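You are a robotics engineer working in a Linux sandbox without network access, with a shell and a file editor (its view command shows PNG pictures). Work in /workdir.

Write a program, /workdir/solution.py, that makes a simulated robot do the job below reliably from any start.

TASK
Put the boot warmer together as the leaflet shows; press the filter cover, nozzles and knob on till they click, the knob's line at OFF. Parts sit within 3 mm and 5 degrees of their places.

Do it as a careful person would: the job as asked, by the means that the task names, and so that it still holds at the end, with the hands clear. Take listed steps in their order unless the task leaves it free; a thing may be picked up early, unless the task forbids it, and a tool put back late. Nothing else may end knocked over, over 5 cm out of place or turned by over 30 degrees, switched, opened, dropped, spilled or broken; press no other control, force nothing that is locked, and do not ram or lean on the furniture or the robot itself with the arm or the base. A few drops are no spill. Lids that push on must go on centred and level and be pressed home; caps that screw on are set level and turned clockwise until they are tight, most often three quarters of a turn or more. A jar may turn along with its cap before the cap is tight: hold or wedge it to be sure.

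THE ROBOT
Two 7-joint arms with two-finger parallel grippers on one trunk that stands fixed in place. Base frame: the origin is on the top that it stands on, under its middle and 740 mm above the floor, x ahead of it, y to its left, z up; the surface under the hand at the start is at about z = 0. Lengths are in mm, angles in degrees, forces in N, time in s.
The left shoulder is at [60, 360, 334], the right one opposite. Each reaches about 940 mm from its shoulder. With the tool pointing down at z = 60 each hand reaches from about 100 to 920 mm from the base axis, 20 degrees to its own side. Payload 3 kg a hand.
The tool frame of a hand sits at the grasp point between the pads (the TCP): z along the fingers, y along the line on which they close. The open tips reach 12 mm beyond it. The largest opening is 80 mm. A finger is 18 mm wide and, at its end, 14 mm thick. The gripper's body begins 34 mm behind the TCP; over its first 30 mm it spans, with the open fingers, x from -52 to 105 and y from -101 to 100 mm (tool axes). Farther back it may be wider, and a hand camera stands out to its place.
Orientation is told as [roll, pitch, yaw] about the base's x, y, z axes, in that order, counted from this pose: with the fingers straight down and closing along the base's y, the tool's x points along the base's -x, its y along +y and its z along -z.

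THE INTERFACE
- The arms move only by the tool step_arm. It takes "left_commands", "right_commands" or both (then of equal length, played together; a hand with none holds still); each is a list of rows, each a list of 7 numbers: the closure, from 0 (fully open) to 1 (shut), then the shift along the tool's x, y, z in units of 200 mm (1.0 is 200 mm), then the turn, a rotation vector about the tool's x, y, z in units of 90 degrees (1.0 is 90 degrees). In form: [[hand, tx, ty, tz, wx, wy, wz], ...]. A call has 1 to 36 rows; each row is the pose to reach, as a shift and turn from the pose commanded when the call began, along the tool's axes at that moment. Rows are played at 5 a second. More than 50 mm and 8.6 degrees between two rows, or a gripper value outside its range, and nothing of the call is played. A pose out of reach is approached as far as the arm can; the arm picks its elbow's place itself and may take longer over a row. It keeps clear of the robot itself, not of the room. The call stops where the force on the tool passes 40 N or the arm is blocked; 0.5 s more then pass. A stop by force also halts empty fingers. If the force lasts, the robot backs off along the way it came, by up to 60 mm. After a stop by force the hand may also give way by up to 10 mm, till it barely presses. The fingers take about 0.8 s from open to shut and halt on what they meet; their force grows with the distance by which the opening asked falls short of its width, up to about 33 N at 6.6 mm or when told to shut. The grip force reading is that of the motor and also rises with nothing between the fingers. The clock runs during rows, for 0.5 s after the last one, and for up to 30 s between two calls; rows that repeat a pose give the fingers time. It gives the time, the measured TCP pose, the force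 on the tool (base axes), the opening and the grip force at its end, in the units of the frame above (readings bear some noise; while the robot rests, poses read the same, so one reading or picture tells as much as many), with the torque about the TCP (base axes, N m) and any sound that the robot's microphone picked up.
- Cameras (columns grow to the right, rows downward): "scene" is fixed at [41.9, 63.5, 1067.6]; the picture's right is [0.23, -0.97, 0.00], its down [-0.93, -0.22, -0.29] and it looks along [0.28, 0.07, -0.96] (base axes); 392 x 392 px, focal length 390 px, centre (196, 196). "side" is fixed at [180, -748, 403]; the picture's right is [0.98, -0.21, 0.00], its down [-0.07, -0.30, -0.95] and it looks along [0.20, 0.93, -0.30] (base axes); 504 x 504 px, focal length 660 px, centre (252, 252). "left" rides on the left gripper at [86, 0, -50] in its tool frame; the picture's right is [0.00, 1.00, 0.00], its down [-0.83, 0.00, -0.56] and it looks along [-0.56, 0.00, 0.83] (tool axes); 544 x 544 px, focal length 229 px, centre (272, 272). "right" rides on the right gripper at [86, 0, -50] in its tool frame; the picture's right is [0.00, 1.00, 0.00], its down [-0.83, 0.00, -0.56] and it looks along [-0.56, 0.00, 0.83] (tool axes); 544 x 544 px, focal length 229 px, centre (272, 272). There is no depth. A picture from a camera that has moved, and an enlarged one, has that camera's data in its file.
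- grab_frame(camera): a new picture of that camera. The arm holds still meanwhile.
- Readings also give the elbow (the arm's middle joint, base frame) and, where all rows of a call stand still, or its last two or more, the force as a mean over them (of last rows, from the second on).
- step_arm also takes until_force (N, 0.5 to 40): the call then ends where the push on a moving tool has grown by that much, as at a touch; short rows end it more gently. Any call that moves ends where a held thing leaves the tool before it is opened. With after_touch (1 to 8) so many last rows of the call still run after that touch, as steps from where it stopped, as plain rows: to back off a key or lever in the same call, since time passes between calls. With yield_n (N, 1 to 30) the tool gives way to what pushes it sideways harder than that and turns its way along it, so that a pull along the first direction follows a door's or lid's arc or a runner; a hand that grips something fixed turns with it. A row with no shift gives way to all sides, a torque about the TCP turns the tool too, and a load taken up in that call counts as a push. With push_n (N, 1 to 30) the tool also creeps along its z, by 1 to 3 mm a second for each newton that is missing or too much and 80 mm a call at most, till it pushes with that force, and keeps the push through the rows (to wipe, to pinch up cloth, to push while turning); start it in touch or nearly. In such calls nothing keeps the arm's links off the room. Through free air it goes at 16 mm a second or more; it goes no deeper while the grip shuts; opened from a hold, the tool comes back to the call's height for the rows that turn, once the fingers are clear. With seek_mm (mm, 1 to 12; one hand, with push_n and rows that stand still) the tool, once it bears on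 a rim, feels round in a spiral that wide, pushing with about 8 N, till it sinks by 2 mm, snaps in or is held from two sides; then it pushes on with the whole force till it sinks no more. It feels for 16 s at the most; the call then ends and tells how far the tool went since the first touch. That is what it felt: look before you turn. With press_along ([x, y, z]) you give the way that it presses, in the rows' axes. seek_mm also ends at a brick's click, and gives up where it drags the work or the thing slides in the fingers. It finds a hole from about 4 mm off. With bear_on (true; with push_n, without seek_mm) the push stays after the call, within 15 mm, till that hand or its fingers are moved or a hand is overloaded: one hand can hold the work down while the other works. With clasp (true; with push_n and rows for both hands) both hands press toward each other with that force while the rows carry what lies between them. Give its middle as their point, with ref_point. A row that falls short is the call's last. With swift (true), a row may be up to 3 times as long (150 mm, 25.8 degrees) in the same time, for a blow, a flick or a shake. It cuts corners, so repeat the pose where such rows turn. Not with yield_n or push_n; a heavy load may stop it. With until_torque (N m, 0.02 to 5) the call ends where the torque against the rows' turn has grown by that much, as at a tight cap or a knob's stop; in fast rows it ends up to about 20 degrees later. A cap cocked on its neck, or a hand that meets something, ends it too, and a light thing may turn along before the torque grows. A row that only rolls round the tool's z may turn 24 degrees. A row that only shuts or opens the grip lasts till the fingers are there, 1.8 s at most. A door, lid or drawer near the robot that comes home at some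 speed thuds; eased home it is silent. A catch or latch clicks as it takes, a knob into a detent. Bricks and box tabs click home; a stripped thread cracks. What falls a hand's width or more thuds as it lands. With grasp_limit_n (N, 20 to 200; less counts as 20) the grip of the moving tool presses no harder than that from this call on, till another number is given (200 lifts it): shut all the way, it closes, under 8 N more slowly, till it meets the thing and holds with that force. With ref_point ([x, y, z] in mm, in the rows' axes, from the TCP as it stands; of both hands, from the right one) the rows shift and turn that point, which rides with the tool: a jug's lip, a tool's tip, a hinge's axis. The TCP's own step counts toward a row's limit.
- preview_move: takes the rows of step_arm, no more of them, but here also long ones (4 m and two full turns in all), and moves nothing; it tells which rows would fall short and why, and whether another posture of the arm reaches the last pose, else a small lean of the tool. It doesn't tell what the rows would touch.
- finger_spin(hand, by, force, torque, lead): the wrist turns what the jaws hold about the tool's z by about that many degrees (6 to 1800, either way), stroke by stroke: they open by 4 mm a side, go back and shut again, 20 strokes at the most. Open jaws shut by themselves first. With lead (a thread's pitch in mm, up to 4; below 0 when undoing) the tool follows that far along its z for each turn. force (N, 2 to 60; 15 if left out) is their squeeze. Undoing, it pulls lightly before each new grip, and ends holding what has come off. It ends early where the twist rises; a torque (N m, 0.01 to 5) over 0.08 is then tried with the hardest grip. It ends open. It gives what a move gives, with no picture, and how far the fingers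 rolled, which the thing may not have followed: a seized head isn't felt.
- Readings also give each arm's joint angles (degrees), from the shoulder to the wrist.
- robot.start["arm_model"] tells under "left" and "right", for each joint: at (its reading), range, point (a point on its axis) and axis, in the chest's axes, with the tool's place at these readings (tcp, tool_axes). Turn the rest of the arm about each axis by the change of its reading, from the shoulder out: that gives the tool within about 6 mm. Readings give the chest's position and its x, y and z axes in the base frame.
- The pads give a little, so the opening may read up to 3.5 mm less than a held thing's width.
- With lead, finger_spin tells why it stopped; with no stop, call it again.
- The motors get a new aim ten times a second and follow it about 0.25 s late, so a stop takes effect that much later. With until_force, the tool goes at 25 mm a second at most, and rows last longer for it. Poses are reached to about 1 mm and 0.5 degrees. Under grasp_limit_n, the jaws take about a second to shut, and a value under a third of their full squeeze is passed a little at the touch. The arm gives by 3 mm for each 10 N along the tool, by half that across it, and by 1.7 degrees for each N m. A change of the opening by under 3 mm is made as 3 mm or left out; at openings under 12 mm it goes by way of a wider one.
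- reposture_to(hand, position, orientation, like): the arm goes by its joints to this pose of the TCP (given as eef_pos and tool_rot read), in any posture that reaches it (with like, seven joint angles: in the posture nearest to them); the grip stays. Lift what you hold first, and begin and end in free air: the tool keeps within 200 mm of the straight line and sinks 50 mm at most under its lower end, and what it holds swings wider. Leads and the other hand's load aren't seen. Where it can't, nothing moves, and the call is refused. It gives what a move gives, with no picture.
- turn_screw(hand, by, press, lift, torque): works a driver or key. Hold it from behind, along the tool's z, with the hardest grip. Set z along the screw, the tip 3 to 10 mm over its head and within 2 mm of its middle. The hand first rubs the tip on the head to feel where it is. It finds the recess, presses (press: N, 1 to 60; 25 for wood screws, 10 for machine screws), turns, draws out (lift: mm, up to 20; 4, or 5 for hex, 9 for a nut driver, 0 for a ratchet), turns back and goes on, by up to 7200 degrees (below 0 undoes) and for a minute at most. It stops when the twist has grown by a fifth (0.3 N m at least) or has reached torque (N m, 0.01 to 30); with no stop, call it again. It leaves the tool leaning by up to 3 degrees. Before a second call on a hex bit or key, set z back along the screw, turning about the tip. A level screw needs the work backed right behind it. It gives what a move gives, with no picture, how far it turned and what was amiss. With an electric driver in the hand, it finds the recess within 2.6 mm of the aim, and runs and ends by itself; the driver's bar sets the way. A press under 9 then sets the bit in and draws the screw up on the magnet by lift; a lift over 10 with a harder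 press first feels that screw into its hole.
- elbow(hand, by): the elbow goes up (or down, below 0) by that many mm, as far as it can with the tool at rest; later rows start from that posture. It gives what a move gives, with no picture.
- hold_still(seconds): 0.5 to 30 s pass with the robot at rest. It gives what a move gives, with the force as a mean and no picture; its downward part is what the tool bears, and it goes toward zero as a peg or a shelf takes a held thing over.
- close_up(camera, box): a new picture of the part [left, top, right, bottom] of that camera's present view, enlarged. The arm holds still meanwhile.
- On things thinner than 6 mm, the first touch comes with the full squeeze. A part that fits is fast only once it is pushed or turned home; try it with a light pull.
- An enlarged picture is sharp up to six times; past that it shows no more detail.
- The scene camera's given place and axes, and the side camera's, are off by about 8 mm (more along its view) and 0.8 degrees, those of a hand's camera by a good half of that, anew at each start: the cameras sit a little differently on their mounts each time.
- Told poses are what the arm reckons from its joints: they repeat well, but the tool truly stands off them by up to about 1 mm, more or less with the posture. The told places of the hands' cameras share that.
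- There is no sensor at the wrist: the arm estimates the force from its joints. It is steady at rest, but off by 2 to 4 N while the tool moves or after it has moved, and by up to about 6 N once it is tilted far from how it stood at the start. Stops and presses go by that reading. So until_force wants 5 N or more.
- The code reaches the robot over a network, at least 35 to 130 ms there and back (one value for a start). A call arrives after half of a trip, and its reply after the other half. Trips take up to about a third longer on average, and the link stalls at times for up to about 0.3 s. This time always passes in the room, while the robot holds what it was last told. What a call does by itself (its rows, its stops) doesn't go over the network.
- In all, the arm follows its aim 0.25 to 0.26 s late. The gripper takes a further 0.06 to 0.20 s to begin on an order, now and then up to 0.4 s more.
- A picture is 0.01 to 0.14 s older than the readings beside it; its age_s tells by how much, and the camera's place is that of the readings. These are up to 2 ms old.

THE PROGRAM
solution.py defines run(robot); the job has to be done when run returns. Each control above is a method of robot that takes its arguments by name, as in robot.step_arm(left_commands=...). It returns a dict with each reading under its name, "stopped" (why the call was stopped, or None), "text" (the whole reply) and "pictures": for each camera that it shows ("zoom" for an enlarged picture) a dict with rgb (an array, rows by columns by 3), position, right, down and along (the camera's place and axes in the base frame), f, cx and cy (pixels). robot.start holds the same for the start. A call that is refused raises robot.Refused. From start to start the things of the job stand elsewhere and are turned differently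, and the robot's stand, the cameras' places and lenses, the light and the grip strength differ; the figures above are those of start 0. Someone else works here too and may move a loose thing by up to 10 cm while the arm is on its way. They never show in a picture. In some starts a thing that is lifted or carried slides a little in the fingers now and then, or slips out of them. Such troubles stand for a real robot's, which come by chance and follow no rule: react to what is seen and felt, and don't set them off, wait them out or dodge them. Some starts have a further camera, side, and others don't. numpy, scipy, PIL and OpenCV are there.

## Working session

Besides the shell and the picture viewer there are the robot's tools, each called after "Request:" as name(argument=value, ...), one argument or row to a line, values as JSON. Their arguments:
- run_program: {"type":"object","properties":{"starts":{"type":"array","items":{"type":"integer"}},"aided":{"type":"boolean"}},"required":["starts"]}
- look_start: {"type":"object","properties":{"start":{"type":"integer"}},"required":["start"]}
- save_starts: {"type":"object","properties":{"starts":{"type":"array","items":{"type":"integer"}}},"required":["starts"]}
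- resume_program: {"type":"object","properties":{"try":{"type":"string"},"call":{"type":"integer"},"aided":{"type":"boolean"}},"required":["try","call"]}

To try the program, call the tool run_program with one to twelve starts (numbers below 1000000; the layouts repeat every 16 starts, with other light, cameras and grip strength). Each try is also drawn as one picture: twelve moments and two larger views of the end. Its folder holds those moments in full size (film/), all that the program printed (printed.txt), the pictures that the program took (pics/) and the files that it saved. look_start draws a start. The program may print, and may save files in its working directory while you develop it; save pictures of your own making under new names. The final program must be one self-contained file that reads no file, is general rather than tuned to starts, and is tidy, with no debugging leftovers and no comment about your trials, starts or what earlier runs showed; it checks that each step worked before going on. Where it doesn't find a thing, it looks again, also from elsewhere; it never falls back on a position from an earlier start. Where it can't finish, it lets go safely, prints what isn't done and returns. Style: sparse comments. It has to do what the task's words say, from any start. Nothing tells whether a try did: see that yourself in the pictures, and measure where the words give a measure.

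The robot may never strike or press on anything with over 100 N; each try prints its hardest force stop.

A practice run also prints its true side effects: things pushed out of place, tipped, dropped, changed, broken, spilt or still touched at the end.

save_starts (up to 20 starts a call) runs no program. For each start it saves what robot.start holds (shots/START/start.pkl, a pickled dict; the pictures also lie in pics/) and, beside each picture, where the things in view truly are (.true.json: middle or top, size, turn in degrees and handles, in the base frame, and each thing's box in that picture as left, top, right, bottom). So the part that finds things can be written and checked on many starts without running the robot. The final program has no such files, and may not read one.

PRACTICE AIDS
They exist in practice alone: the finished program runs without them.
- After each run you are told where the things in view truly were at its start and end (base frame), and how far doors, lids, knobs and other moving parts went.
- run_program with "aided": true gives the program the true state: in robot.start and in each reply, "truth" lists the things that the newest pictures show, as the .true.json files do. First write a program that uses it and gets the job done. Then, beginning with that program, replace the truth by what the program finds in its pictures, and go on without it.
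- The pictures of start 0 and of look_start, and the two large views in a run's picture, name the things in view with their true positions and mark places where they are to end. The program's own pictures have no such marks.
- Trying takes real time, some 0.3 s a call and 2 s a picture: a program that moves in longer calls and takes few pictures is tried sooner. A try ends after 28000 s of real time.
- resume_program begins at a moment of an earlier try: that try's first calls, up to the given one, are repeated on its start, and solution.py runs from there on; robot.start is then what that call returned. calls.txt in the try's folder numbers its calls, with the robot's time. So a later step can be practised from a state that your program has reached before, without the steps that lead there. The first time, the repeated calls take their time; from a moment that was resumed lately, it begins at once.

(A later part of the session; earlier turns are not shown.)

```bash
cd /workdir && cat src/e_vision.py
```

```text
# ---------------------------------------------------------------- pictures

# Log ratios of red and of blue to green, and log brightness, all against the table's wood; then their spreads.
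PALETTE = {"wood": [(0.0, 0.0, -0.1, 0.035, 0.045, 0.35), (-0.035, 0.07, 0.2, 0.03, 0.04, 0.17)],
           "brown": [(0.16, -0.03, -0.5, 0.045, 0.09, 0.25), (0.2, -0.13, -0.9, 0.05, 0.09, 0.3)],
           "white": [(-0.12, 0.22, 0.1, 0.04, 0.06, 0.38)],
           "dark": [(-0.175, 0.325, -0.8, 0.035, 0.04, 0.5), (-0.07, 0.18, -1.5, 0.08, 0.11, 0.45)],
           "orange": [(0.43, -0.46, -0.55, 0.09, 0.2, 0.45)], "red": [(0.7, 0.13, -0.35, 0.24, 0.14, 0.55)],
           "blue": [(-0.64, 0.84, -0.45, 0.13, 0.13, 0.6)], "teal": [(-0.85, 0.27, -0.35, 0.2, 0.09, 0.6)],
           "yellow": [(0.1, -0.75, -0.1, 0.07, 0.3, 0.4)]}
LABEL = {name: number for number, name in enumerate([*PALETTE, "hidden"])}


class Camera:
    def __init__(self, mount=None):
        self.mount = mount          # its told pose in the tool's frame
        self.error = np.zeros(6)    # how it truly sits: a shift in mm and a turn in degrees
        self.wood = np.array([0.19, -0.29, 4.8])


def nudge(offset):
    return pose(offset[:3], Rotation.from_rotvec(offset[3:], degrees=True).as_matrix())


def told_pose(picture):
    axes = np.array([picture["right"], picture["down"], picture["along"]]).T
    return pose(picture["position"], Rotation.from_matrix(axes).as_matrix())


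def sample(image, pixels):
    grid = (pixels - 0.5).astype(np.float32).reshape(len(pixels), -1, 2)
    values = cv2.remap(image, grid, None, cv2.INTER_LINEAR, borderMode=cv2.BORDER_REPLICATE)
    return values.reshape(pixels.shape[:-1] + image.shape[2:])


class View:
    """A picture, with the camera that took it and the robot's own solids and spheres as they stood."""

    def __init__(self, picture, camera, hand=(), arms=np.zeros((0, 4))):
        self.rgb, self.camera, self.hand, self.arms = np.float32(picture["rgb"]), camera, hand, arms
        self.told, self.f = told_pose(picture), picture["f"]
        self.centre = np.array([picture["cx"], picture["cy"]])
        self.size = np.array(self.rgb.shape[1::-1])

    @property
    def T(self):
        return self.told @ nudge(self.camera.error)

    def project(self, points):
        T = self.T
        p = (points - T[:3, 3]) @ T[:3, :3]
        return self.centre + self.f * p[..., :2] / np.maximum(p[..., 2:], 1.0)

    def rays(self, pixels):
        T = self.T
        return (pixels - self.centre) / self.f @ T[:3, :2].T + T[:3, 2]

    def coarse_rays(self):
        axes = [(np.arange(n // 4) + 0.5) * n / (n // 4) for n in self.size]
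        return self.rays(np.stack(np.meshgrid(*axes), -1))

    def behind_robot(self, rays):
        eye = self.T[:3, 3]
        near = np.linalg.norm(self.arms[:, :3] - eye, axis=1) < self.arms[:, 3] + 10
        centres, radii = self.arms[~near, :3] - eye, self.arms[~near, 3]
        along = unit(rays) @ centres.T
        hidden = ((along > 0) & ((centres ** 2).sum(1) - along ** 2 < radii ** 2)).any(-1)
        return hidden | covered(eye, rays, self.hand, 1.5)

    def shows(self, points, solids, margin=4.0):
        """Which of the points are in the picture, with neither the robot nor the solids before them."""
        eye, pixels = self.T[:3, 3], self.project(points)
        inside = ((pixels > margin) & (pixels < self.size - margin)).all(-1) & ((points - eye) @ self.T[:3, 2] > 15)
        return inside & ~covered(eye, points - eye, [*solids, *self.hand], 1.5, 1.0)

    def logs(self):
        return np.log(self.rgb + 10)

    def tones(self):
        r, g, b = np.moveaxis(np.log(cv2.GaussianBlur(self.rgb, (0, 0), 0.7) + 3), -1, 0)
        return np.stack([r - g, b - g, (r + g + b) / 3], -1)

    def balance(self):
        """Learns from this picture how its camera shows the table."""
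        tones = self.tones[::3, ::3].reshape(-1, 3)
        tones = tones[(abs(tones[:, :2] - (0.19, -0.3)) < 0.19).all(1)]
        warmth = tones[:, 0] - tones[:, 1]
        near = warmth > 0.3
        if near.sum() > self.size.prod() / 150:
            near &= warmth >= np.percentile(warmth[near], 60)
            for _ in range(3):
                self.camera.wood = np.median(tones[near], 0)
                near = np.linalg.norm(tones[:, :2] - self.camera.wood[:2], axis=1) < 0.08
        return self

    def shares(self):
        """How well each pixel fits each colour of the palette, as shares of 1."""
        tones = self.tones - np.float32(self.camera.wood)
        fits = [sum((1 + (((tones - shade[:3]) / shade[3:]) ** 2).sum(-1) / 8) ** -5.5 / shade[3:].prod() ** 0.5
                    for shade in np.float32(shades)) for shades in PALETTE.values()]
        return np.array(fits) / np.sum(fits, 0)

    def enlarged(self, mask):
        return cv2.resize(np.float32(mask), tuple(map(int, self.size))) > 0.3

    def labels(self):
        return np.uint8(np.where(self.enlarged(self.behind_robot(self.coarse_rays())), LABEL["hidden"], self.shares.argmax(0)))


def covered(eye, rays, solids, grow=0.0, within=np.inf):
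    hit = np.zeros(rays.shape[:-1], bool)
    for solid in solids:
        hit |= solid.entry(eye, rays, grow) < within
    return hit


def solids_of(things, *but):
    return [solid for thing in things if thing not in but for solid in thing.solids]


# ---------------------------------------------------------------- fitting shapes to edges

class Edges:
    """Points on a thing's edges in its own frame, and how clearly a view shows an edge along the line across each."""

    def __init__(self, view, T, points, normals, reach):
        self.view, self.points, self.normals = view, points, normals
        self.pixels = view.project(place(T, points))
        self.scale = view.f / ((place(T, points) - view.T[:3, 3]) @ view.T[:3, 2])
        span = np.clip(reach * self.scale.mean(), 2, 250)
        self.step = np.clip(span / 20, 0.45, 3)
        self.offsets = self.step * np.arange(-int(span / self.step) - 4, int(span / self.step) + 5)

    def rise(self, image, blur=2.0):
        """By how much the image steps up along each line."""
        lines = self.pixels[:, None] + self.offsets[:, None] * self.normals[:, None]
        aside = max(1.2, self.step) * self.normals[:, None, ::-1] * (1, -1)
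        values = np.mean([sample(image, lines + side * aside) for side in (-1, 0, 1)], 0)
        return 2.5 * blur * gaussian_filter1d(values, blur, axis=1, order=1, mode="nearest")

    def rate(self, clarity):
        """Takes the clearest place on each line for the edge."""
        self.clarity = clarity
        values = clarity * (1 - 0.3 * (self.offsets / self.offsets[-1]) ** 2)
        rows, best = np.arange(len(values)), values[:, 1:-1].argmax(1) + 1
        a, b, c = (values[rows, best + k] for k in (-1, 0, 1))
        self.shifts = self.offsets[best] + self.step * np.clip(0.5 * (a - c) / np.minimum(a - 2 * b + c, -1e-9), -1, 1)
        self.found = (b >= a) & (b >= c) & (b > 0.15)
        return self

    def moved(self, T):
        """How far along its line each point lies, in pixels, with the thing at T."""
        return ((self.view.project(place(T, self.points)) - self.pixels) * self.normals).sum(1)

    def misses(self, T, slack):
        """How far the points lie off the edges found, in units of the slack (mm) and the picture's own blur."""
        return ((self.moved(T) - self.shifts) / np.hypot(slack * self.scale, 0.35))[self.found]

    def support(self, moved):
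        columns = np.clip(np.int32((moved - self.offsets[0]) / self.step + 0.5), 0, len(self.offsets) - 1)
        return self.clarity[np.arange(len(self.points)), columns].sum(-1)


def outline(view, pieces, T, count):
    """Points spread along the outline of the convex pieces, and its outward normals in the picture."""
    hulls, points, normals = [], [], []
    for piece in pieces:
        pixels = view.project(place(T, piece))
        order = cv2.convexHull(np.float32(pixels), clockwise=False, returnPoints=False).ravel()
        hulls.append(np.float32(pixels[order]))
        sides = np.roll(pixels[order], -1, 0) - pixels[order]
        lengths = np.r_[0, np.linalg.norm(sides, axis=1).cumsum()]
        spacing = max(lengths[-1] / count, 2.0) if len(hulls) == 1 else spacing
        side, part = np.divmod(np.interp(np.arange(spacing / 2, lengths[-1], spacing), lengths, np.arange(len(lengths))), 1)
        side = side.astype(int)
        start, end = piece[order][side], np.roll(piece[order], -1, 0)[side]
        points.append(start + part[:, None] * (end - start))
        normals.append(unit(sides[side][:, ::-1] * (1, -1)))
    owner = np.repeat(np.arange(len(pieces)), [len(p) for p in points])
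    points, normals = np.vstack(points), np.vstack(normals)
    beyond = view.project(place(T, points)) + 1.5 * normals
    free = np.array([all(k == own or cv2.pointPolygonTest(hull, tuple(pixel), False) < 0 for k, hull in enumerate(hulls))
                     for own, pixel in zip(owner, beyond)], bool)
    return points[free], normals[free]


def outline_edges(view, thing, solids, reach):
    """Looks within reach (mm) of the thing's expected outline for edges, most of all where its colour ends."""
    T, kind = thing.T, thing.kind
    points, normals = outline(view, kind.pieces, T, 140 if kind.size.max() > 90 else 70)
    keep = view.shows(place(T, points), solids)
    if keep.any():
        edges = Edges(view, T, points[keep], normals[keep], reach)
        contrast = np.linalg.norm(edges.rise(view.logs), axis=2)
        fading = -edges.rise(view.shares[LABEL[kind.colour]], max(3.0, 0.8 * edges.scale.mean() / edges.step))
        yield edges.rate(contrast / (contrast + 0.15) * (0.4 + 0.6 * np.clip(1.5 * fading, -0.4, 1)))


def mark_edges(view, thing, solids, reach):
    """Looks within reach (mm) for the rims and bands that the thing shows inside its outline."""
    T = thing.T
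    for colour, points, ways, faces in thing.kind.marks:
        facing = (unit(view.T[:3, 3] - place(T, points)) * (faces @ T[:3, :3].T)).sum(1) > 0.04
        keep = facing & view.shows(place(T, points), solids)
        if keep.any():
            pixels, inward, onward = (view.project(place(T, points + 0.1 * way))[keep] for way in (0, ways, np.cross(faces, ways)))
            normals = unit((onward - pixels)[:, ::-1] * (1, -1))
            edges = Edges(view, T, points[keep], normals * np.sign(((inward - pixels) * normals).sum(1))[:, None], reach)
            rise = edges.rise(view.shares[LABEL[colour]] if colour else view.logs.mean(2)).clip(0)
            yield edges.rate(rise / (rise + 0.2))


def all_edges(view, thing, solids, reach):
    return [*outline_edges(view, thing, solids, reach), *mark_edges(view, thing, solids, reach)]


def search(thing, edges, move, leeway):
    """The offsets at which the edges together show most clearly."""
    slopes = []
    for step in 1e-3 * np.diag(leeway):
        move(step)
        slopes.append([e.moved(thing.T) / 1e-3 for e in edges])
    random, best = np.random.default_rng(0), np.zeros((1, len(leeway)))
    for count, spread in ((5000, 0.6), (1500, 0.12), (1000, 0.04)):
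        trials = np.vstack([best, best[random.integers(len(best), size=count)] + random.normal(0, spread, (count, len(leeway)))])
        support = sum(e.support(trials @ np.array(slope)) for e, slope in zip(edges, zip(*slopes)))
        best = trials[np.argsort(-support / (1 + 0.05 * (trials ** 2).sum(1)))[:25]]
    return best[0] * leeway


def adjust(thing, measure, move, leeway, reaches, before=0.0):
    """Fits the offsets that `move` applies to the edges that `measure` finds, in ever narrower searches.

    Returns the share of the edge points that agree, and how many were sought."""
    leeway, offsets = np.array(leeway, float), np.zeros(len(leeway))
    move(offsets)
    for stage, reach in enumerate(reaches):
        edges, slack = measure(reach), max(reach / 4, 0.2)
        if not edges:
            return 0.0, 0

        def misses(offsets):
            move(offsets)
            return np.concatenate([e.misses(thing.T, slack) for e in edges])

        if stage == 0 and len(leeway) < 6:
            offsets = search(thing, edges, move, leeway)
        else:
            now = misses(offsets)
            slopes = np.array([misses(offsets + step) - now for step in 1e-3 * np.diag(leeway)]).T / 1e-3
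            step, pull = np.zeros(len(leeway)), 9.0
            for _ in range(8):
                weighted = slopes.T / (1 + (now + slopes @ step) ** 2)
                step = -np.linalg.solve(weighted @ slopes + pull * np.eye(len(step)),
                                        weighted @ now + pull * (before + offsets) / leeway)
            offsets = offsets + step * leeway
        move(offsets)
    sought = sum(len(e.points) for e in edges)
    return sum((abs(e.misses(thing.T, 0.22)) < 2.2).sum() for e in edges) / sought, sought


def slider(thing):
    """Moves the thing by offsets in x, y, its turn about z, and z."""
    start, middle = thing.T, thing.middle

    def move(offsets):
        x, y, spin, z = np.r_[offsets, 0, 0][:4]
        thing.T = pose(middle + (x, y, z), turn(Z, spin)) @ shifted(start, -middle)
    return move


def in_views(find, views, thing, things):
    solids = solids_of(things, thing)
    return lambda reach: [edges for view in views for edges in find(view, thing, solids, reach)]


def settle(thing, views, things, reach=8.0):
    """Fits the place of a resting thing to its edges."""
    leeway = [0.7 * reach, 0.7 * reach, 8][:2 if thing.kind.round and abs(thing.T[2, 2]) > 0.9 else 3]
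    return adjust(thing, in_views(all_edges, views, thing, things), slider(thing), leeway, (1.5 * reach, 2, 1.2, 0.8))


def settle_base(base, views, things, leeway=(5, 5, 1.5)):
    """Fits the base's place to its own edges and to those of the parts on it."""
    seats = [(t.kind, np.linalg.inv(base.T) @ t.T) for t in things if t.fitted]
    others = [t for t in things if not t.fitted and t.kind is not BASE]

    def measure(reach):
        riders = [Thing(kind, base.T @ seat) for kind, seat in seats]
        found = in_views(all_edges, views, base, others + riders)(reach)
        for rider, (_, seat) in zip(riders, seats):
            for edges in in_views(all_edges, views, rider, [base, *others, *riders])(reach):
                edges.points = place(seat, edges.points)
                found.append(edges)
        return found

    return adjust(base, measure, slider(base), leeway, (2.5 * leeway[0], 1.5, 1, 0.7))


def settle_held(part, tool, gap, view, things):
    """Fits how the part sits between the pads: they let it slide in their plane and turn about their line."""
    grip, fits = np.linalg.inv(tool) @ part.T, []
    squash = np.diag([1, gap / part.kind.size[0] if part.kind.soft else 1, 1, 1])

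    def move(offsets):
        part.T = tool @ squash @ nudge(np.r_[offsets[:3], 0, offsets[3], 0]) @ grip

    for leeway, handicap in (((1.5, 1.2, 1.2, 0.5), 0), ((6, 1.2, 6, 7), 0.1)):
        share, _ = adjust(part, in_views(all_edges, [view], part, things), move, leeway, (2.5 * leeway[0], 2, 1.2, 0.8))
        fits.append((share - handicap, tool @ np.linalg.inv(tool @ squash) @ part.T))
    share, part.T = max(fits, key=lambda fit: fit[0])
    return share


def shows_colour(thing, views, things):
    """Whether most of what the views show of the thing has its colour."""
    points, colours = place(thing.T, 0.8 * thing.kind.shell + 0.2 * thing.kind.middle), []
    for view in views:
        pixels = view.project(points[view.shows(points, solids_of(things, thing))]).astype(int)
        colours += list(view.labels[pixels[:, 1], pixels[:, 0]] == LABEL[thing.kind.colour])
    return len(colours) > 5 and np.mean(colours) > 0.5


def knob_line(knob, view):
    """Turns the knob's frame so that its y runs along the white line on its top; False if none shows."""
    steps = np.arange(-13.5, 13.6, 0.15)
    top = np.stack(np.meshgrid(steps, steps, KNOB.height), -1)[:, :, 0]
    inside = (np.hypot(top[..., 0], top[..., 1]) < 13.5) & view.shows(place(knob.T, top), [])
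    if inside.mean() < 0.4:
        return False
    red = np.float32(sample(view.tones[..., 0], view.project(place(knob.T, top))))
    red[~inside] = np.median(red[inside])
    pale = cv2.morphologyEx(red, cv2.MORPH_BLACKHAT, cv2.getStructuringElement(cv2.MORPH_ELLIPSE, (35, 35))) * inside
    _, patches = cv2.connectedComponents(np.uint8(pale > 0.55 * pale.max()))
    line = top[patches == patches.flat[pale.argmax()]][:, :2]
    if pale.max() < 0.12 or len(line) < 300:
        return False
    spreads, axes = np.linalg.eigh(np.cov(line.T))
    way = axes[:, 1] * np.sign(axes[:, 1] @ line.mean(0))
    if spreads[1] < 5 * spreads[0] or way @ unit(line.mean(0)) < 0.93:
        return False
    knob.T = knob.T @ pose(R=turn(Z, np.degrees(np.arctan2(way[1], way[0])) - 90))
    return True


def ring_end_down(tube, view):
    """Turns a lying tube's frame so that its foot is the end with the teal ring."""
    over = pose(tube.kind.height * Z, turn(X, 180))

    def teal(T):
        points = place(T, np.array([ring(16, z) for z in np.arange(22.0, 33)]))
        facing = ((points - place(T, (0, 0, 27))) * (view.T[:3, 3] - points)).sum(-1) > 0
        return (sample(view.shares[LABEL["teal"]], view.project(points)) * facing).sum()

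    tube.T = max(tube.T, tube.T @ over, key=teal)


def calibrate(base, views):
    """Fits the base's place together with how the cameras of the views sit on their mounts."""
    cameras = list(dict.fromkeys(view.camera for view in views))

    def stage(measure, reaches, T, errors):
        base.T = T
        slide = slider(base)

        def move(offsets):
            slide(offsets[:3])
            for camera, error in zip(cameras, errors + offsets[3:].reshape(-1, 6)):
                camera.error = error

        leeway = np.array([30, 30, 5] + [5, 5, 8, 0.5, 0.5, 0.5] * len(cameras))
        share = adjust(base, in_views(measure, views, base, []), move, leeway, reaches, np.r_[0, 0, 0, errors.ravel()])[0]
        return share, base.T, np.array([camera.error for camera in cameras])

    _, T, errors = stage(outline_edges, (30, 18, 10, 5, 3, 3), base.T, np.array([camera.error for camera in cameras]))
    flips = [stage(mark_edges, (3, 2, 1.5), T @ pose(R=turn(Z, flip)), errors) for flip in (0, 180)]
    return stage(mark_edges, (1.5, 1, 1, 1), *max(flips, key=lambda fit: fit[0])[1:])[0]


# ---------------------------------------------------------------- finding things

CELL = 4.0
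GRID = np.stack(np.meshgrid(np.arange(-40, 740, CELL), np.arange(-800, 1100, CELL), 0.0), -1)[:, :, 0]


def cells(points):
    return (points[..., :2] - GRID[0, 0, :2]) / CELL


def footprint(points, shape=GRID.shape[:2]):
    mask = np.zeros(shape, np.uint8)
    return cv2.fillConvexPoly(mask, cv2.convexHull(np.int32(np.round(16 * points))), 1, shift=4)


def grown(mask, by):
    size = 2 * round(abs(by) / CELL) + 1
    disc = cv2.getStructuringElement(cv2.MORPH_ELLIPSE, (size, size))
    return (cv2.dilate if by > 0 else cv2.erode)(np.uint8(mask), disc) > 0


def mean_over(image, mask):
    return cv2.filter2D(np.float32(image), -1, np.float32(mask) / max(mask.sum(), 1), borderType=cv2.BORDER_CONSTANT)


class Chart:
    """What a set of views says about the space over the table, leaving out what known things account for."""

    def __init__(self, views, fixtures=()):
        self.views, self.labels = views, [view.labels.copy() for view in views]
        self.rays = [view.coarse_rays() for view in views]
        self.things = []
        self.wood = (self.layers(0.0) == LABEL["wood"]).any(0)
        patches = cv2.findNonZero(np.uint8(grown(grown(self.wood, -12), 12)))
        self.table = footprint(patches[:, 0]) > 0 if patches is not None else self.wood
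        self.ground = self.wood | ~self.table
        for view, rays, labels in zip(views, self.rays, self.labels):
            eye = view.T[:3, 3]
            spots = cells(eye - rays * eye[2] / np.minimum(rays[..., 2:], -1e-3))
            floor = view.enlarged(sample(np.float32(self.table), np.clip(spots, -1, 1e4) + 0.5) < 0.5)
            labels[floor & (labels == LABEL["white"])] = LABEL["hidden"]
        fixtures = [solid for solid in fixtures if solid is not TABLE]
        self.account_for(fixtures, PALETTE.keys() - {"wood"})
        for solid in fixtures:
            self.ground |= solid.distance(GRID + 60 * Z) < 25

    def layers(self, z):
        """The label that each view shows for each cell at this height."""
        layers = []
        for view, labels in zip(self.views, self.labels):
            T = view.T
            lens = np.array([[view.f, 0, view.centre[0] - 0.5], [0, view.f, view.centre[1] - 0.5], [0, 0, 1]])
            plane = lens @ T[:3, :3].T @ np.array([CELL * X, CELL * Y, GRID[0, 0] + z * Z - T[:3, 3]]).T
            layer = cv2.warpPerspective(labels, plane, GRID.shape[1::-1], borderValue=LABEL["hidden"],
                                        flags=cv2.INTER_NEAREST | cv2.WARP_INVERSE_MAP)
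            rows, columns = np.ogrid[:len(layer), :layer.shape[1]]
            layer[plane[2, 0] * columns + plane[2, 1] * rows < 20 - plane[2, 2]] = LABEL["hidden"]
            layers.append(layer)
        return np.array(layers)

    def account_for(self, solids, colours):
        for view, rays, labels in zip(self.views, self.rays, self.labels):
            mask = view.enlarged(covered(view.T[:3, 3], rays, solids, 2.0))
            labels[mask & np.isin(labels, [LABEL[colour] for colour in colours])] = LABEL["hidden"]

    def add(self, thing):
        self.things.append(thing)
        self.account_for(thing.solids, {LEAFLET: PALETTE, BOARD: []}.get(thing.kind, [thing.kind.colour]))
        self.ground |= grown(footprint(cells(place(thing.T, np.vstack(thing.kind.pieces)))), 8)

    def votes(self, colour, z):
        """From 1 where all views show the colour at this height, to -1 where all see through to the table."""
        worth = np.zeros(len(LABEL), np.float32)
        worth[[LABEL["wood"], LABEL["brown"]]] = -1
        worth[LABEL[colour]] = 1
        layers = self.layers(z)
        return worth[layers].sum(0) / np.maximum((layers != LABEL["hidden"]).sum(0), min(3, len(layers)))

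    def floors(self, kind):
        on_board = np.zeros_like(self.wood)
        for board in [thing for thing in self.things if thing.kind is BOARD and kind in KIT]:
            on_board = board.solids[0].distance(GRID + 8 * Z) < 1
            yield BOARD.height, on_board
        yield 0.0, self.table & ~on_board

    def candidates(self, kind, stances, bias):
        """The poses, each a stance shifted over the table or the peg board, that fit the views best."""
        votes, found = functools.lru_cache(None)(lambda z: self.votes(kind.colour, z)), []
        for stance in stances:
            solid, points = kind.solids[0].at(stance), place(stance, np.vstack(kind.pieces))
            top = kind.height if kind is LEAFLET else 2 * solid.centre[2]
            half = int(abs(points[:, :2]).max() / CELL) + 5
            steps = np.arange(-half, half + 1) * CELL
            patch = np.stack(np.meshgrid(steps, steps, 0.0), -1)[:, :, 0]
            heights = np.round(top * np.array([0.3, 0.7] if top < 70 else [0.12, 0.37, 0.62, 0.87]))
            foot = footprint(points[:, :2] / CELL + half, patch.shape[:2]) > 0
            around = mean_over(self.ground, grown(foot, 12) & ~grown(foot, 4)) - 1 + bias
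            if kind not in KIT:
                around += 0.3 - mean_over(self.wood, foot & ~grown(foot, -12))
            for floor, allowed in self.floors(kind):
                inside = [mean_over(votes(z + floor), solid.distance(patch + z * Z) < -2) for z in heights]
                score = np.where(allowed, np.mean(inside, 0) + around, -1)
                for _ in range(5):
                    cell = np.unravel_index(score.argmax(), score.shape)
                    found.append((score[cell], shifted(stance, GRID[cell] + floor * Z)))
                    cv2.circle(score, tuple(map(int, cell[::-1])), 7, -1, -1)
        return sorted(found, key=lambda entry: -entry[0])

    def find(self, kind, stances, least, bias=0.0, confirm=lambda thing, merit: True):
        """Adds the confirmed thing of this kind whose colour and edges show best; None if there is none."""
        solids, found = solids_of(self.things), []
        for score, T in self.candidates(kind, stances, bias):
            thing = Thing(kind, T)
            known = any(np.linalg.norm(thing.middle - t.middle) < kind.size.min() and thing.upright == t.upright for _, t in found)
            if score > least and len(found) < 5 and not known and room(place(T[None], kind.shell), solids)[0] > -7:
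                found.append((score + settle(thing, self.views, self.things, 7 if kind in KIT else 14)[0], thing))
                least = max(least, score - 0.35)
        for merit, thing in sorted(found, key=lambda entry: -entry[0]):
            if confirm(thing, merit):
                self.add(thing)
                return thing
        return None

    def clutter(self):
        """Boxes round whatever else hides the table."""
        holes = grown(grown(~self.ground, 4), -4)
        count, patches, boxes, _ = cv2.connectedComponentsWithStats(np.uint8(grown(grown(holes, -8), 8)))
        heights = np.zeros(GRID.shape[:2])
        for z in np.arange(12.0, 289, 12):
            heights[(heights == z - 12) & ~(self.layers(z) == LABEL["wood"]).any(0)] = z
        return [Solid(GRID[y, x] - (2, 2, 0), GRID[y + h - 1, x + w - 1] + (2, 2, 6 + np.percentile(heights[patches == k], 97)))
                for k, (x, y, w, h, _) in enumerate(boxes) if k]


def stances(kind, yaws, R=np.eye(3)):
    return [kind.resting(turn(Z, yaw) @ R) for yaw in yaws]


def usual_stances(kind):
    if kind is LEAFLET:
        return [pose(R=turn(Z, yaw)) for yaw in range(-120, -59, 3)]
    upright = stances(kind, (0,) if kind.round else range(0, 90 if kind is BOARD else 180, 6 if kind is BASE else 15))
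    return upright + stances(kind, range(0, 180, 9), turn(Y, 90)) if kind in TUBES else upright
```

```bash
cd /workdir && cat src/f_robot.py src/g_task.py
```

```text
# ---------------------------------------------------------------- the robot's controls

class Trouble(Exception):
    """A step did not go as planned."""


class Arms:
    def __init__(self, robot):
        self.robot, self.reading = robot, dict(robot.start)
        self.plan = Planner(robot.start)
        self.closure = dict.fromkeys(HANDS, 0.0)
        pictures = robot.start["pictures"]
        self.cameras = {hand: Camera(np.linalg.inv(self.tool(hand)) @ told_pose(pictures[hand])) for hand in HANDS}
        self.cameras["scene"] = Camera()
        self.full = {hand: pictures[hand] for hand in HANDS}
        self.held = self.holder = self.grip = None      # the part in a hand, that hand, and its pose in the tool's frame
        self.sounds = ""

    def call(self, control, **arguments):
        try:
            reply = getattr(self.robot, control)(**arguments)
        except self.robot.Refused as refusal:
            raise Trouble(f"{control} was refused: {refusal}") from None
        self.reading.update(reply)
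        self.sounds += str(reply.get("heard") or "")
        for hand in HANDS:
            self.plan.q[hand] = np.array(self.reading[hand + "_joint angles"], float)
        if self.held:
            self.held.T = self.tool(self.holder) @ self.grip
        return reply

    def hold(self, hand, part):
        """Notes that the part, as it now stands, goes with the hand."""
        self.held, self.holder, self.grip = part, hand, np.linalg.inv(self.tool(hand)) @ part.T

    def tool(self, hand):
        R = Rotation.from_euler("xyz", self.reading[hand + "_tool_rot"], degrees=True).as_matrix()
        return pose(self.reading[hand + "_eef_pos"], R @ TOOL_DOWN)

    def gap(self, hand):
        return self.reading[hand + "_finger_gap"]

    def rows(self, hand, goal, stride=30.0, rest=0):
        T = self.tool(hand)
        shift = (goal[:3, 3] - T[:3, 3]) @ T[:3, :3]
        spin = Rotation.from_matrix(T[:3, :3].T @ goal[:3, :3]).as_rotvec(degrees=True)
        count = int(np.clip(np.ceil(max(np.linalg.norm(shift) / stride, np.linalg.norm(spin) / 6)), 1, 36 - rest))
        parts = np.minimum(np.arange(1, count + rest + 1) / count, 1)
        return {hand + "_commands": [[self.closure[hand], *map(float, np.r_[shift / 200, spin / 90] * k)] for k in parts]}

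    def glide(self, hand, goal, stride=30.0, rest=0, **options):
        """Moves the tool along a straight line."""
        return self.call("step_arm", **self.rows(hand, goal, stride, rest), **options)

    def go(self, hand, goal, stride=30.0, rest=2, **options):
        """A glide that has to arrive."""
        reply = self.glide(hand, goal, stride, rest, **options)
        distance, angle = gap_between(self.tool(hand), goal)
        if reply["stopped"] or distance > 4 or angle > 3:
            raise Trouble(f"the {hand} hand did not arrive: {reply['stopped'] or 'it fell short'}")

    def jaws(self, hand, gap, **options):
        self.closure[hand] = float(np.clip(1 - gap / 80, 0, 1))
        return self.glide(hand, self.tool(hand), rest=2, **options)

    def swing(self, hand, q, T):
        orientation = Rotation.from_matrix(T[:3, :3] @ TOOL_DOWN).as_euler("xyz", degrees=True)
        reply = self.call("reposture_to", hand=hand, position=T[:3, 3].tolist(), orientation=orientation.tolist(),
                          like=q.tolist())
        if reply["stopped"]:
            raise Trouble(f"the {hand} arm was stopped on its way: {reply['stopped']}")

    def astray(self, hand, q):
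        chain = self.plan.chains[hand]
        return np.linalg.norm((chain.spheres(self.plan.q[hand]) - chain.spheres(q))[chain.link > 2], axis=1).max() > 25

    def travel(self, hand, goal):
        """Takes the arm through free air to the posture."""
        chain, now = self.plan.chains[hand], self.plan.q
        for _ in range(4):
            route = self.plan.route(hand, now[hand], goal, now[other_hand(hand)], self.gap(hand), self.held, self.grip)
            if route is None:
                break
            stops = [q for a, b in zip([now[hand], *route], route)
                     for q in np.linspace(a, b, 2 + int(abs(a - b).max() / 35))[1:]]
            for q in stops:
                self.swing(hand, q, chain.forward(q))
                if self.astray(hand, q):
                    break
            else:
                return
        raise Trouble(f"no clear way for the {hand} arm")

    def park(self, hand):
        if self.astray(hand, PARKED[hand]):
            self.travel(hand, PARKED[hand])

    def screens(self, hand):
        own = [solid.at(self.tool(hand)) for solid in fingers(self.gap(hand)) + PALM[:2]] if hand in HANDS else []
        balls = [(ball, radius) for h, chain in self.plan.chains.items()
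                 for ball, radius, link in zip(chain.spheres(self.plan.q[h]), chain.radii, chain.link)
                 if h != hand or link < 6]
        return own, np.array([(*ball, radius) for ball, radius in balls])

    def picture(self, hand, points=None, margin=6.0):
        """A picture of the hand's camera; with points, an enlarged one of the part that shows them."""
        camera, screens = self.cameras[hand], self.screens(hand)
        if points is None:
            return View(self.call("grab_frame", camera=hand)["pictures"][hand], camera, *screens).balance()
        whole = View(self.full[hand], camera, *screens)
        whole.told = self.tool(hand) @ camera.mount
        pixels = np.clip(whole.project(points), 0, whole.size)
        low, high = pixels.min(0), pixels.max(0)
        half = np.clip((high - low).max() / 2 + margin, whole.size.min() / 12, whole.size.min() / 2)
        middle = np.clip((low + high) / 2, half, whole.size - half)
        box = np.r_[middle - half, middle + half].tolist()
        return View(self.call("close_up", camera=hand, box=box)["pictures"]["zoom"], camera, *screens)

    def aim(self, hand, eye, target, spins):
        """Brings the hand's camera to the eye point or near it, facing the target; False if it can't."""
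        mount, shoulder = self.cameras[hand].mount, self.plan.chains[hand].shoulder
        gaze = mount[:3, :3] @ turn(X, 15) @ Z
        own = unit(Y - gaze * gaze[1])
        inward = unit((shoulder - eye) * (1, 1, 0)) * np.sign(np.linalg.norm((shoulder - eye)[:2]) - 400)
        poses, handicaps = [], []
        for shift, (rank, spin) in itertools.product((0, 60, 130, 200), enumerate(spins)):
            at = eye + shift * inward
            ahead, across = unit(target - at), turn(Z, spin) @ Y
            across = unit(across - ahead * (across @ ahead))
            R = np.array([across, np.cross(ahead, across), ahead]).T @ np.array([own, np.cross(gaze, own), gaze])
            poses.append(pose(at - R @ mount[:3, 3], R))
            handicaps.append(shift / 15 + 0.4 * rank)
        q = self.plan.reach(hand, np.array(poses), handicaps)
        if q is not None:
            self.park(other_hand(hand))
            self.travel(hand, q)
            self.call("hold_still", seconds=0.5)
        return q is not None


# ---------------------------------------------------------------- the job

ANY_SPIN = (0, 180, 25, -25, 155, -155, 60, -60, 120, -120)
# From the base's middle, for the left hand: the eye, the point looked at, and the tool's turns to choose from.
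VIEWPOINTS = [((-140, 370, 480), (-100, 290, 0), ANY_SPIN), ((-40, 560, 440), (-40, 370, 0), ANY_SPIN),
              ((90, 390, 480), (60, 300, 0), ANY_SPIN), ((70, 40, 450), (35, 12, 0), (0, 20, -20, 180)),
              ((-110, 90, 420), (-55, 27, 0), (70, 90, 50, 110, -70, -90))]
SEARCH_ORDER = (NOZZLE, FILTER, CARTRIDGE, KNOB, LONG_TUBE, COVER, SHORT_TUBE)


def shell_of(thing):
    return place(thing.T, np.vstack(thing.kind.pieces))


class Job:
    def __init__(self, robot):
        self.arms = Arms(robot)
        self.plan = self.arms.plan
        self.steps = leaflet_steps()
        self.way_out = None     # the hand that is down among the things, and how far it has to rise
        self.origin = None      # where the part in the hand was taken, and how
        self.doubted = []       # places of things that seemed to have been moved

    def seat(self, step):
        return self.plan.base.T @ step.seat

    def fitted(self):
        return [step.part for step in self.steps if step.part]

    def move_base(self, T):
        self.plan.base.T = T
        for step in self.steps:
            if step.part:
                step.part.T = self.seat(step)

    # ------------------------------------------------------------ looking

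    def look_round(self, middle, close=False):
        """Pictures from both hands all round the place; with close, enlarged ones of the base too."""
        views, zooms = [], []
        for hand, side in zip(HANDS, (1, -1)):
            for eye, target, spins in VIEWPOINTS:
                if self.arms.aim(hand, middle + np.multiply(eye, (1, side, 1)), middle + np.multiply(target, (1, side, 1)),
                                 side * np.array(spins)):
                    views.append(self.arms.picture(hand))
                    if close and eye[1] < 200:
                        zooms.append(self.arms.picture(hand, shell_of(self.plan.base)))
        return views, zooms

    def begin(self):
        arms, plan = self.arms, self.plan
        for hand in HANDS:
            arms.glide(hand, shifted(arms.tool(hand), 120 * Z))
        for hand in HANDS:
            arms.park(hand)
        plan.base = Chart([arms.picture("scene")]).find(BASE, usual_stances(BASE), 0.4)
        for _ in range(3):
            if plan.base:
                views, zooms = self.look_round(plan.base.T[:3, 3], True)
                if calibrate(plan.base, zooms + views) > 0.5:
                    plan.home = plan.base.T
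                    return self.take_stock(views, zooms)
            for camera in arms.cameras.values():
                camera.error = np.zeros(6)
            plan.base = Chart(self.look_round(400 * X)[0], plan.fixtures).find(BASE, usual_stances(BASE), 0.4)
        raise Trouble("the warmer's base can't be made out")

    def survey(self):
        """Finds everything anew."""
        arms, plan, base = self.arms, self.plan, self.plan.base
        for hand in HANDS:
            arms.park(hand)
        plan.unseen = plan.unseen + UNSEEN
        views, zooms = self.look_round(base.T[:3, 3], True)
        found = Chart(views, plan.fixtures).find(BASE, stances(BASE, range(-40, 41, 4), base.T[:3, :3]), 0.3)
        fits, before = [], base.T
        for T in [before] + ([found.T] if found else []):
            self.move_base(T)
            fits.append((settle_base(base, zooms, self.fitted(), (8, 8, 2))[0], base.T))
        share, T = max(fits, key=lambda fit: fit[0])
        self.move_base(T if share > 0.4 else before)
        if share <= 0.4:
            raise Trouble("the warmer's base can't be made out")
        if gap_between(T, before)[0] > 10:
            plan.home = T
        self.take_stock(views, zooms)

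    def take_stock(self, views, zooms):
        plan = self.plan
        chart = Chart(views, plan.fixtures)
        for thing in (plan.base, *self.fitted()):
            chart.add(thing)
        plan.things = chart.things
        step = next((step for step in self.steps if not step.part), None)
        if step and self.fitted() and (part := self.on_seat(step, zooms)):
            chart.add(part)
        away = np.linalg.norm(GRID - plan.base.T[:3, 3], axis=-1)
        bias = -np.maximum(away - 350, 0) / 700
        chart.find(LEAFLET, usual_stances(LEAFLET), 0.05, bias)
        chart.find(BOARD, usual_stances(BOARD), 0.4, bias)
        for kind in SEARCH_ORDER:
            for _ in range(KIT[kind] - sum(thing.kind is kind for thing in chart.things)):
                if not chart.find(kind, usual_stances(kind), 0.1, bias, self.confirm):
                    break
        plan.unseen = chart.clutter()
        plan.bare_table = GRID[::5, ::5][(chart.wood & grown(chart.table, -45) & (away < 480))[::5, ::5]]

    def on_seat(self, step, views):
        """The part that the views show on the step's seat, if any."""
        part = Thing(step.kind, self.seat(step))
        share, _ = adjust(part, in_views(all_edges, views, part, self.plan.things), slider(part), (1.5, 1.5, 2, 5), (8, 2, 1))
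        return part if share > 0.55 and shows_colour(part, views, self.plan.things) else None

    def confirm(self, part, merit):
        """Takes a close look at a part that is doubtful or has to be turned a certain way."""
        if merit > 1.1 and part.upright and part.kind is not KNOB:
            return True
        for hand in sorted(HANDS, key=lambda h: abs(np.linalg.norm(part.middle - self.plan.chains[h].shoulder) - 450)):
            if self.arms.aim(hand, part.middle * (1, 1, 0) + 380 * Z, part.middle, ANY_SPIN):
                view = self.arms.picture(hand, shell_of(part))
                share, _ = settle(part, [view], self.plan.things)
                if part.kind is KNOB:
                    return knob_line(part, view)
                if not part.upright:
                    ring_end_down(part, view)
                return share + merit / 2 > 0.9
        return merit > 0.9

    def watch(self, hand):
        """Makes sure that the things which the hand's camera shows near it have not been moved."""
        plan, view = self.plan, self.arms.picture(hand)
        for thing in (plan.base, *plan.loose()):
            near = room(self.arms.tool(hand)[None, None, :3, 3], thing.solids, 140.0)[0] < FAR
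            if near and all(np.linalg.norm(thing.middle - place_) > 10 for place_ in self.doubted):
                before = thing.T
                share, sought = (settle_base if thing is plan.base else settle)(thing, [view], plan.things)
                thing.T = before
                if share < 0.3 and sought > 40:
                    self.doubted.append(thing.middle)
                    raise Trouble(f"the {thing.kind.name} seems to have been moved")

    def find_base(self, hand):
        plan, before = self.plan, self.plan.base.T
        share, sought = settle_base(plan.base, [self.arms.picture(hand)], plan.things)
        if share < 0.42 or sought < 40:
            plan.base.T = before
            raise Trouble("the base is not where it was")
        self.move_base(plan.base.T)

    # ------------------------------------------------------------ handling

    def grasp(self, part, option):
        """Comes down on the part and shuts the jaws on it."""
        arms, plan, hand, grasp = self.arms, self.plan, option.hand, option.grasp
        arms.park(other_hand(hand))
        arms.jaws(hand, grasp.gap)
        arms.travel(hand, option.q_above)
        arms.go(hand, shifted(part.T @ grasp.T, STAND_OFF * Z))
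        self.watch(hand)
        if part.kind is COLLAR:
            seat = np.linalg.inv(plan.base.T) @ part.T
            self.find_base(hand)
            part.T = plan.base.T @ seat
        else:
            view, before = arms.picture(hand, shell_of(part), 20), part.T
            if settle(part, [view], plan.things)[0] < 0.4:
                part.T = before
                raise Trouble(f"the {part.kind.name} is not where it was")
            if part.kind is KNOB:
                knob_line(part, view)
        T = part.T @ grasp.T
        plan.shunned.append((hand, T))
        arms.go(hand, shifted(T, (STAND_OFF - 10) * Z), rest=0)
        self.way_out = hand, STAND_OFF
        arms.go(hand, T, 10, 1, until_force=10)
        arms.jaws(hand, 0, grasp_limit_n=20 if part.kind.soft else 200)
        if not -4 - 22 * part.kind.soft < arms.gap(hand) - grasp.width < 2:
            raise Trouble(f"no hold on the {part.kind.name}")
        plan.shunned.pop()
        T = arms.tool(hand)
        part.T = shifted(part.T, -T[:3, 1] * (T[:3, 1] @ (part.middle - T[:3, 3])))
        arms.hold(hand, part)

    def holds(self):
        arms = self.arms
        if arms.held and arms.gap(arms.holder) < 10:
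            arms.held = None
        return arms.held is not None

    def check_hold(self, view=None):
        """Makes sure that the part is still in the hand, and measures how it sits there."""
        arms, part, hand = self.arms, self.arms.held, self.arms.holder
        if not self.holds():
            raise Trouble(f"the {part.kind.name} has slipped out of the hand")
        view, before = view or arms.picture(hand, shell_of(part), 40), part.T
        if settle_held(part, arms.tool(hand), arms.gap(hand), view, self.plan.things) < 0.3:
            part.T = before
            raise Trouble(f"the {part.kind.name} can't be made out in the hand")
        if part.kind is KNOB:
            knob_line(part, view)
        arms.hold(hand, part)

    def let_go(self, hand, gap, rise):
        self.arms.held = None
        self.arms.jaws(hand, gap)
        self.arms.glide(hand, shifted(self.arms.tool(hand), rise * Z), 15)
        self.way_out = None

    def carry_to(self, T, rise, **options):
        self.arms.go(self.arms.holder, shifted(T @ np.linalg.inv(self.arms.grip), rise * Z), **options)

    def sight_seat(self, step, views):
        """The step's seat as these views show it: on the base, or for a nozzle on its tube."""
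        plan, seat = self.plan, self.seat(step)
        host = plan.base
        if step.kind is NOZZLE:
            host = min((t for t in self.fitted() if t.kind in TUBES), key=lambda t: np.linalg.norm((t.T - seat)[:2, 3]))
        before = host.T
        share, _ = (settle_base(host, views, plan.things, (1.5, 1.5, 0.3, 1.5)) if host is plan.base
                    else settle(host, views, plan.things, 4))
        seen, host.T = host.T @ np.linalg.inv(before) @ seat, before
        return seen if share > 0.4 else seat

    def line_up(self, step, spin):
        """Brings the held part just over its seat; returns the seat as the hand's camera sees it."""
        arms, hand, part = self.arms, self.arms.holder, self.arms.held
        self.carry_to(self.seat(step) @ spin, step.depth + HOVER)
        self.check_hold()
        self.find_base(hand)
        self.carry_to(self.seat(step) @ spin, step.depth + 9)
        mouth = place(self.seat(step), ring(32, step.depth))
        views = [arms.picture(hand, np.vstack([mouth, shell_of(part)])), arms.picture(hand)]
        self.check_hold(views[0])
        seat = self.sight_seat(step, views) @ spin
        self.carry_to(seat, step.depth + 4)
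        if np.linalg.norm((part.T - seat)[:2, 3]) > 0.5:
            self.carry_to(seat, step.depth + 2)
        return seat

    def push_home(self, step, seat):
        """Lowers the held part on to its seat and presses it; tells whether it got there."""
        arms, hand, part = self.arms, self.arms.holder, self.arms.held
        down, mouth = (-Z @ arms.tool(hand)[:3, :3]).tolist(), max(step.depth - 4, 8)

        def height():
            return part.T[2, 3] - seat[2, 3] if self.holds() else np.nan

        arms.sounds = ""
        arms.glide(hand, shifted(seat @ np.linalg.inv(arms.grip), -5 * Z), 3, until_force=8)
        if height() > mouth:
            arms.glide(hand, arms.tool(hand), rest=8, push_n=10, seek_mm=3, press_along=down)
        if (-7 if step.clicks else 2) < height() < mouth:
            arms.glide(hand, arms.tool(hand), rest=8, push_n=29 if step.clicks else 15, press_along=down)
        if step.clicks and "snap" not in arms.sounds and height() < mouth:
            arms.glide(hand, shifted(arms.tool(hand), -12 * Z), 1)
        if step.clicks:
            return "snap" in arms.sounds
        self.check_hold()
        return height() < 2.5 + 2 * part.kind.soft

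    def fit(self, step, transfer):
        arms, part, hand = self.arms, transfer.part, transfer.pick.hand
        for _ in range(3):
            seat = self.line_up(step, transfer.spin)
            self.way_out = hand, step.depth + HOVER
            if self.push_home(step, seat):
                self.let_go(hand, transfer.put.grasp.gap, step.depth + HOVER)
                part.T = self.seat(step)
                if not step.clicks and not self.stays(step, part, hand):
                    raise Trouble(f"the {part.kind.name} does not sit in its place")
                step.part, part.fitted = part, True
                return
            arms.glide(hand, shifted(arms.tool(hand), (seat[2, 3] + step.depth + HOVER - part.T[2, 3]) * Z), 10)
            self.way_out = None
        raise Trouble(f"the {part.kind.name} does not go home")

    def stays(self, step, part, hand):
        view = self.arms.picture(hand, shell_of(part), 20)
        share, _ = adjust(part, in_views(all_edges, [view], part, self.plan.things), slider(part), (1, 1, 1, 4), (6, 2, 1))
        height, part.T = (part.T - self.seat(step))[2, 3], self.seat(step)
        return share > 0.3 and height < 4

    def put_down(self, goal, option):
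        arms, part, hand = self.arms, self.arms.held, option.hand
        self.carry_to(goal, 10, stride=15)
        self.way_out = hand, STAND_OFF
        arms.glide(hand, shifted(goal @ np.linalg.inv(arms.grip), -8 * Z), 3, until_force=6)
        part.T = shifted(goal, (part.T - goal)[:3, 3] * (1, 1, 0))
        self.let_go(hand, option.grasp.gap, STAND_OFF)

    def slide(self, transfer):
        arms, plan, collar, hand = self.arms, self.plan, transfer.part, transfer.pick.hand
        before = collar.T[:3, 3]
        arms.glide(hand, shifted(arms.tool(hand), (transfer.goal[:3, 3] - before) * (1, 1, 0)), 3, 2, until_force=38)
        self.move_base(dragged(plan.base.T, before, collar.T[:3, 3] - before))
        self.let_go(hand, transfer.pick.grasp.gap, STAND_OFF)
        self.find_base(hand)

    def advance(self, step):
        """Makes one move toward the step: of its part, or of something in the way."""
        arms, seat = self.arms, self.seat(step)
        transfer = self.plan.next_transfer(step, seat) if self.plan.loose(step.kind) else None
        if not transfer:
            self.plan.shunned.clear()
            raise Trouble(f"no {step.kind.name} can be found and reached")
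        part, hand = transfer.part, transfer.pick.hand
        self.grasp(part, transfer.pick)
        if part.kind is COLLAR:
            return self.slide(transfer)
        self.origin = part.T, transfer.pick
        arms.go(hand, shifted(arms.tool(hand), STAND_OFF * Z), 15)
        self.way_out = None
        self.check_hold()
        arms.travel(hand, transfer.put.q_above)
        if transfer.goal is seat:
            self.fit(step, transfer)
        else:
            self.check_hold()
            self.put_down(transfer.goal @ transfer.spin, transfer.put)

    def free_hands(self):
        """Backs out of whatever the hand was at, and puts what it holds back where it was taken."""
        arms = self.arms
        if self.way_out:
            (hand, rise), self.way_out = self.way_out, None
            if not self.holds() and arms.reading[hand + "_gripper_force"] > 1:
                arms.jaws(hand, arms.gap(hand) + PLAY)
            arms.glide(hand, shifted(arms.tool(hand), rise * Z), 15)
        if self.holds():
            arms.travel(arms.holder, self.origin[1].q_above)
            self.put_down(*self.origin)

    def complete(self, step):
        """Works at the step till it is done; after any trouble it looks at everything again."""
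        troubles, unsure = 0, False
        while not step.part:
            try:
                if unsure:
                    self.free_hands()
                    self.survey()
                    unsure = False
                self.advance(step)
            except Trouble as trouble:
                troubles, unsure = troubles + 1, True
                if troubles > 5:
                    raise
                print(f"{trouble}; looking again")

    def run(self):
        try:
            self.begin()
            for step in self.steps:
                self.complete(step)
        except Trouble as trouble:
            print(f"stopped: {trouble}")
            print("not fitted: " + ", ".join(step.kind.name for step in self.steps if not step.part))
        try:
            self.free_hands()
            for hand in HANDS:
                self.arms.park(hand)
        except Trouble as trouble:
            print(f"the hands are not clear: {trouble}")


def run(robot):
    Job(robot).run()
```

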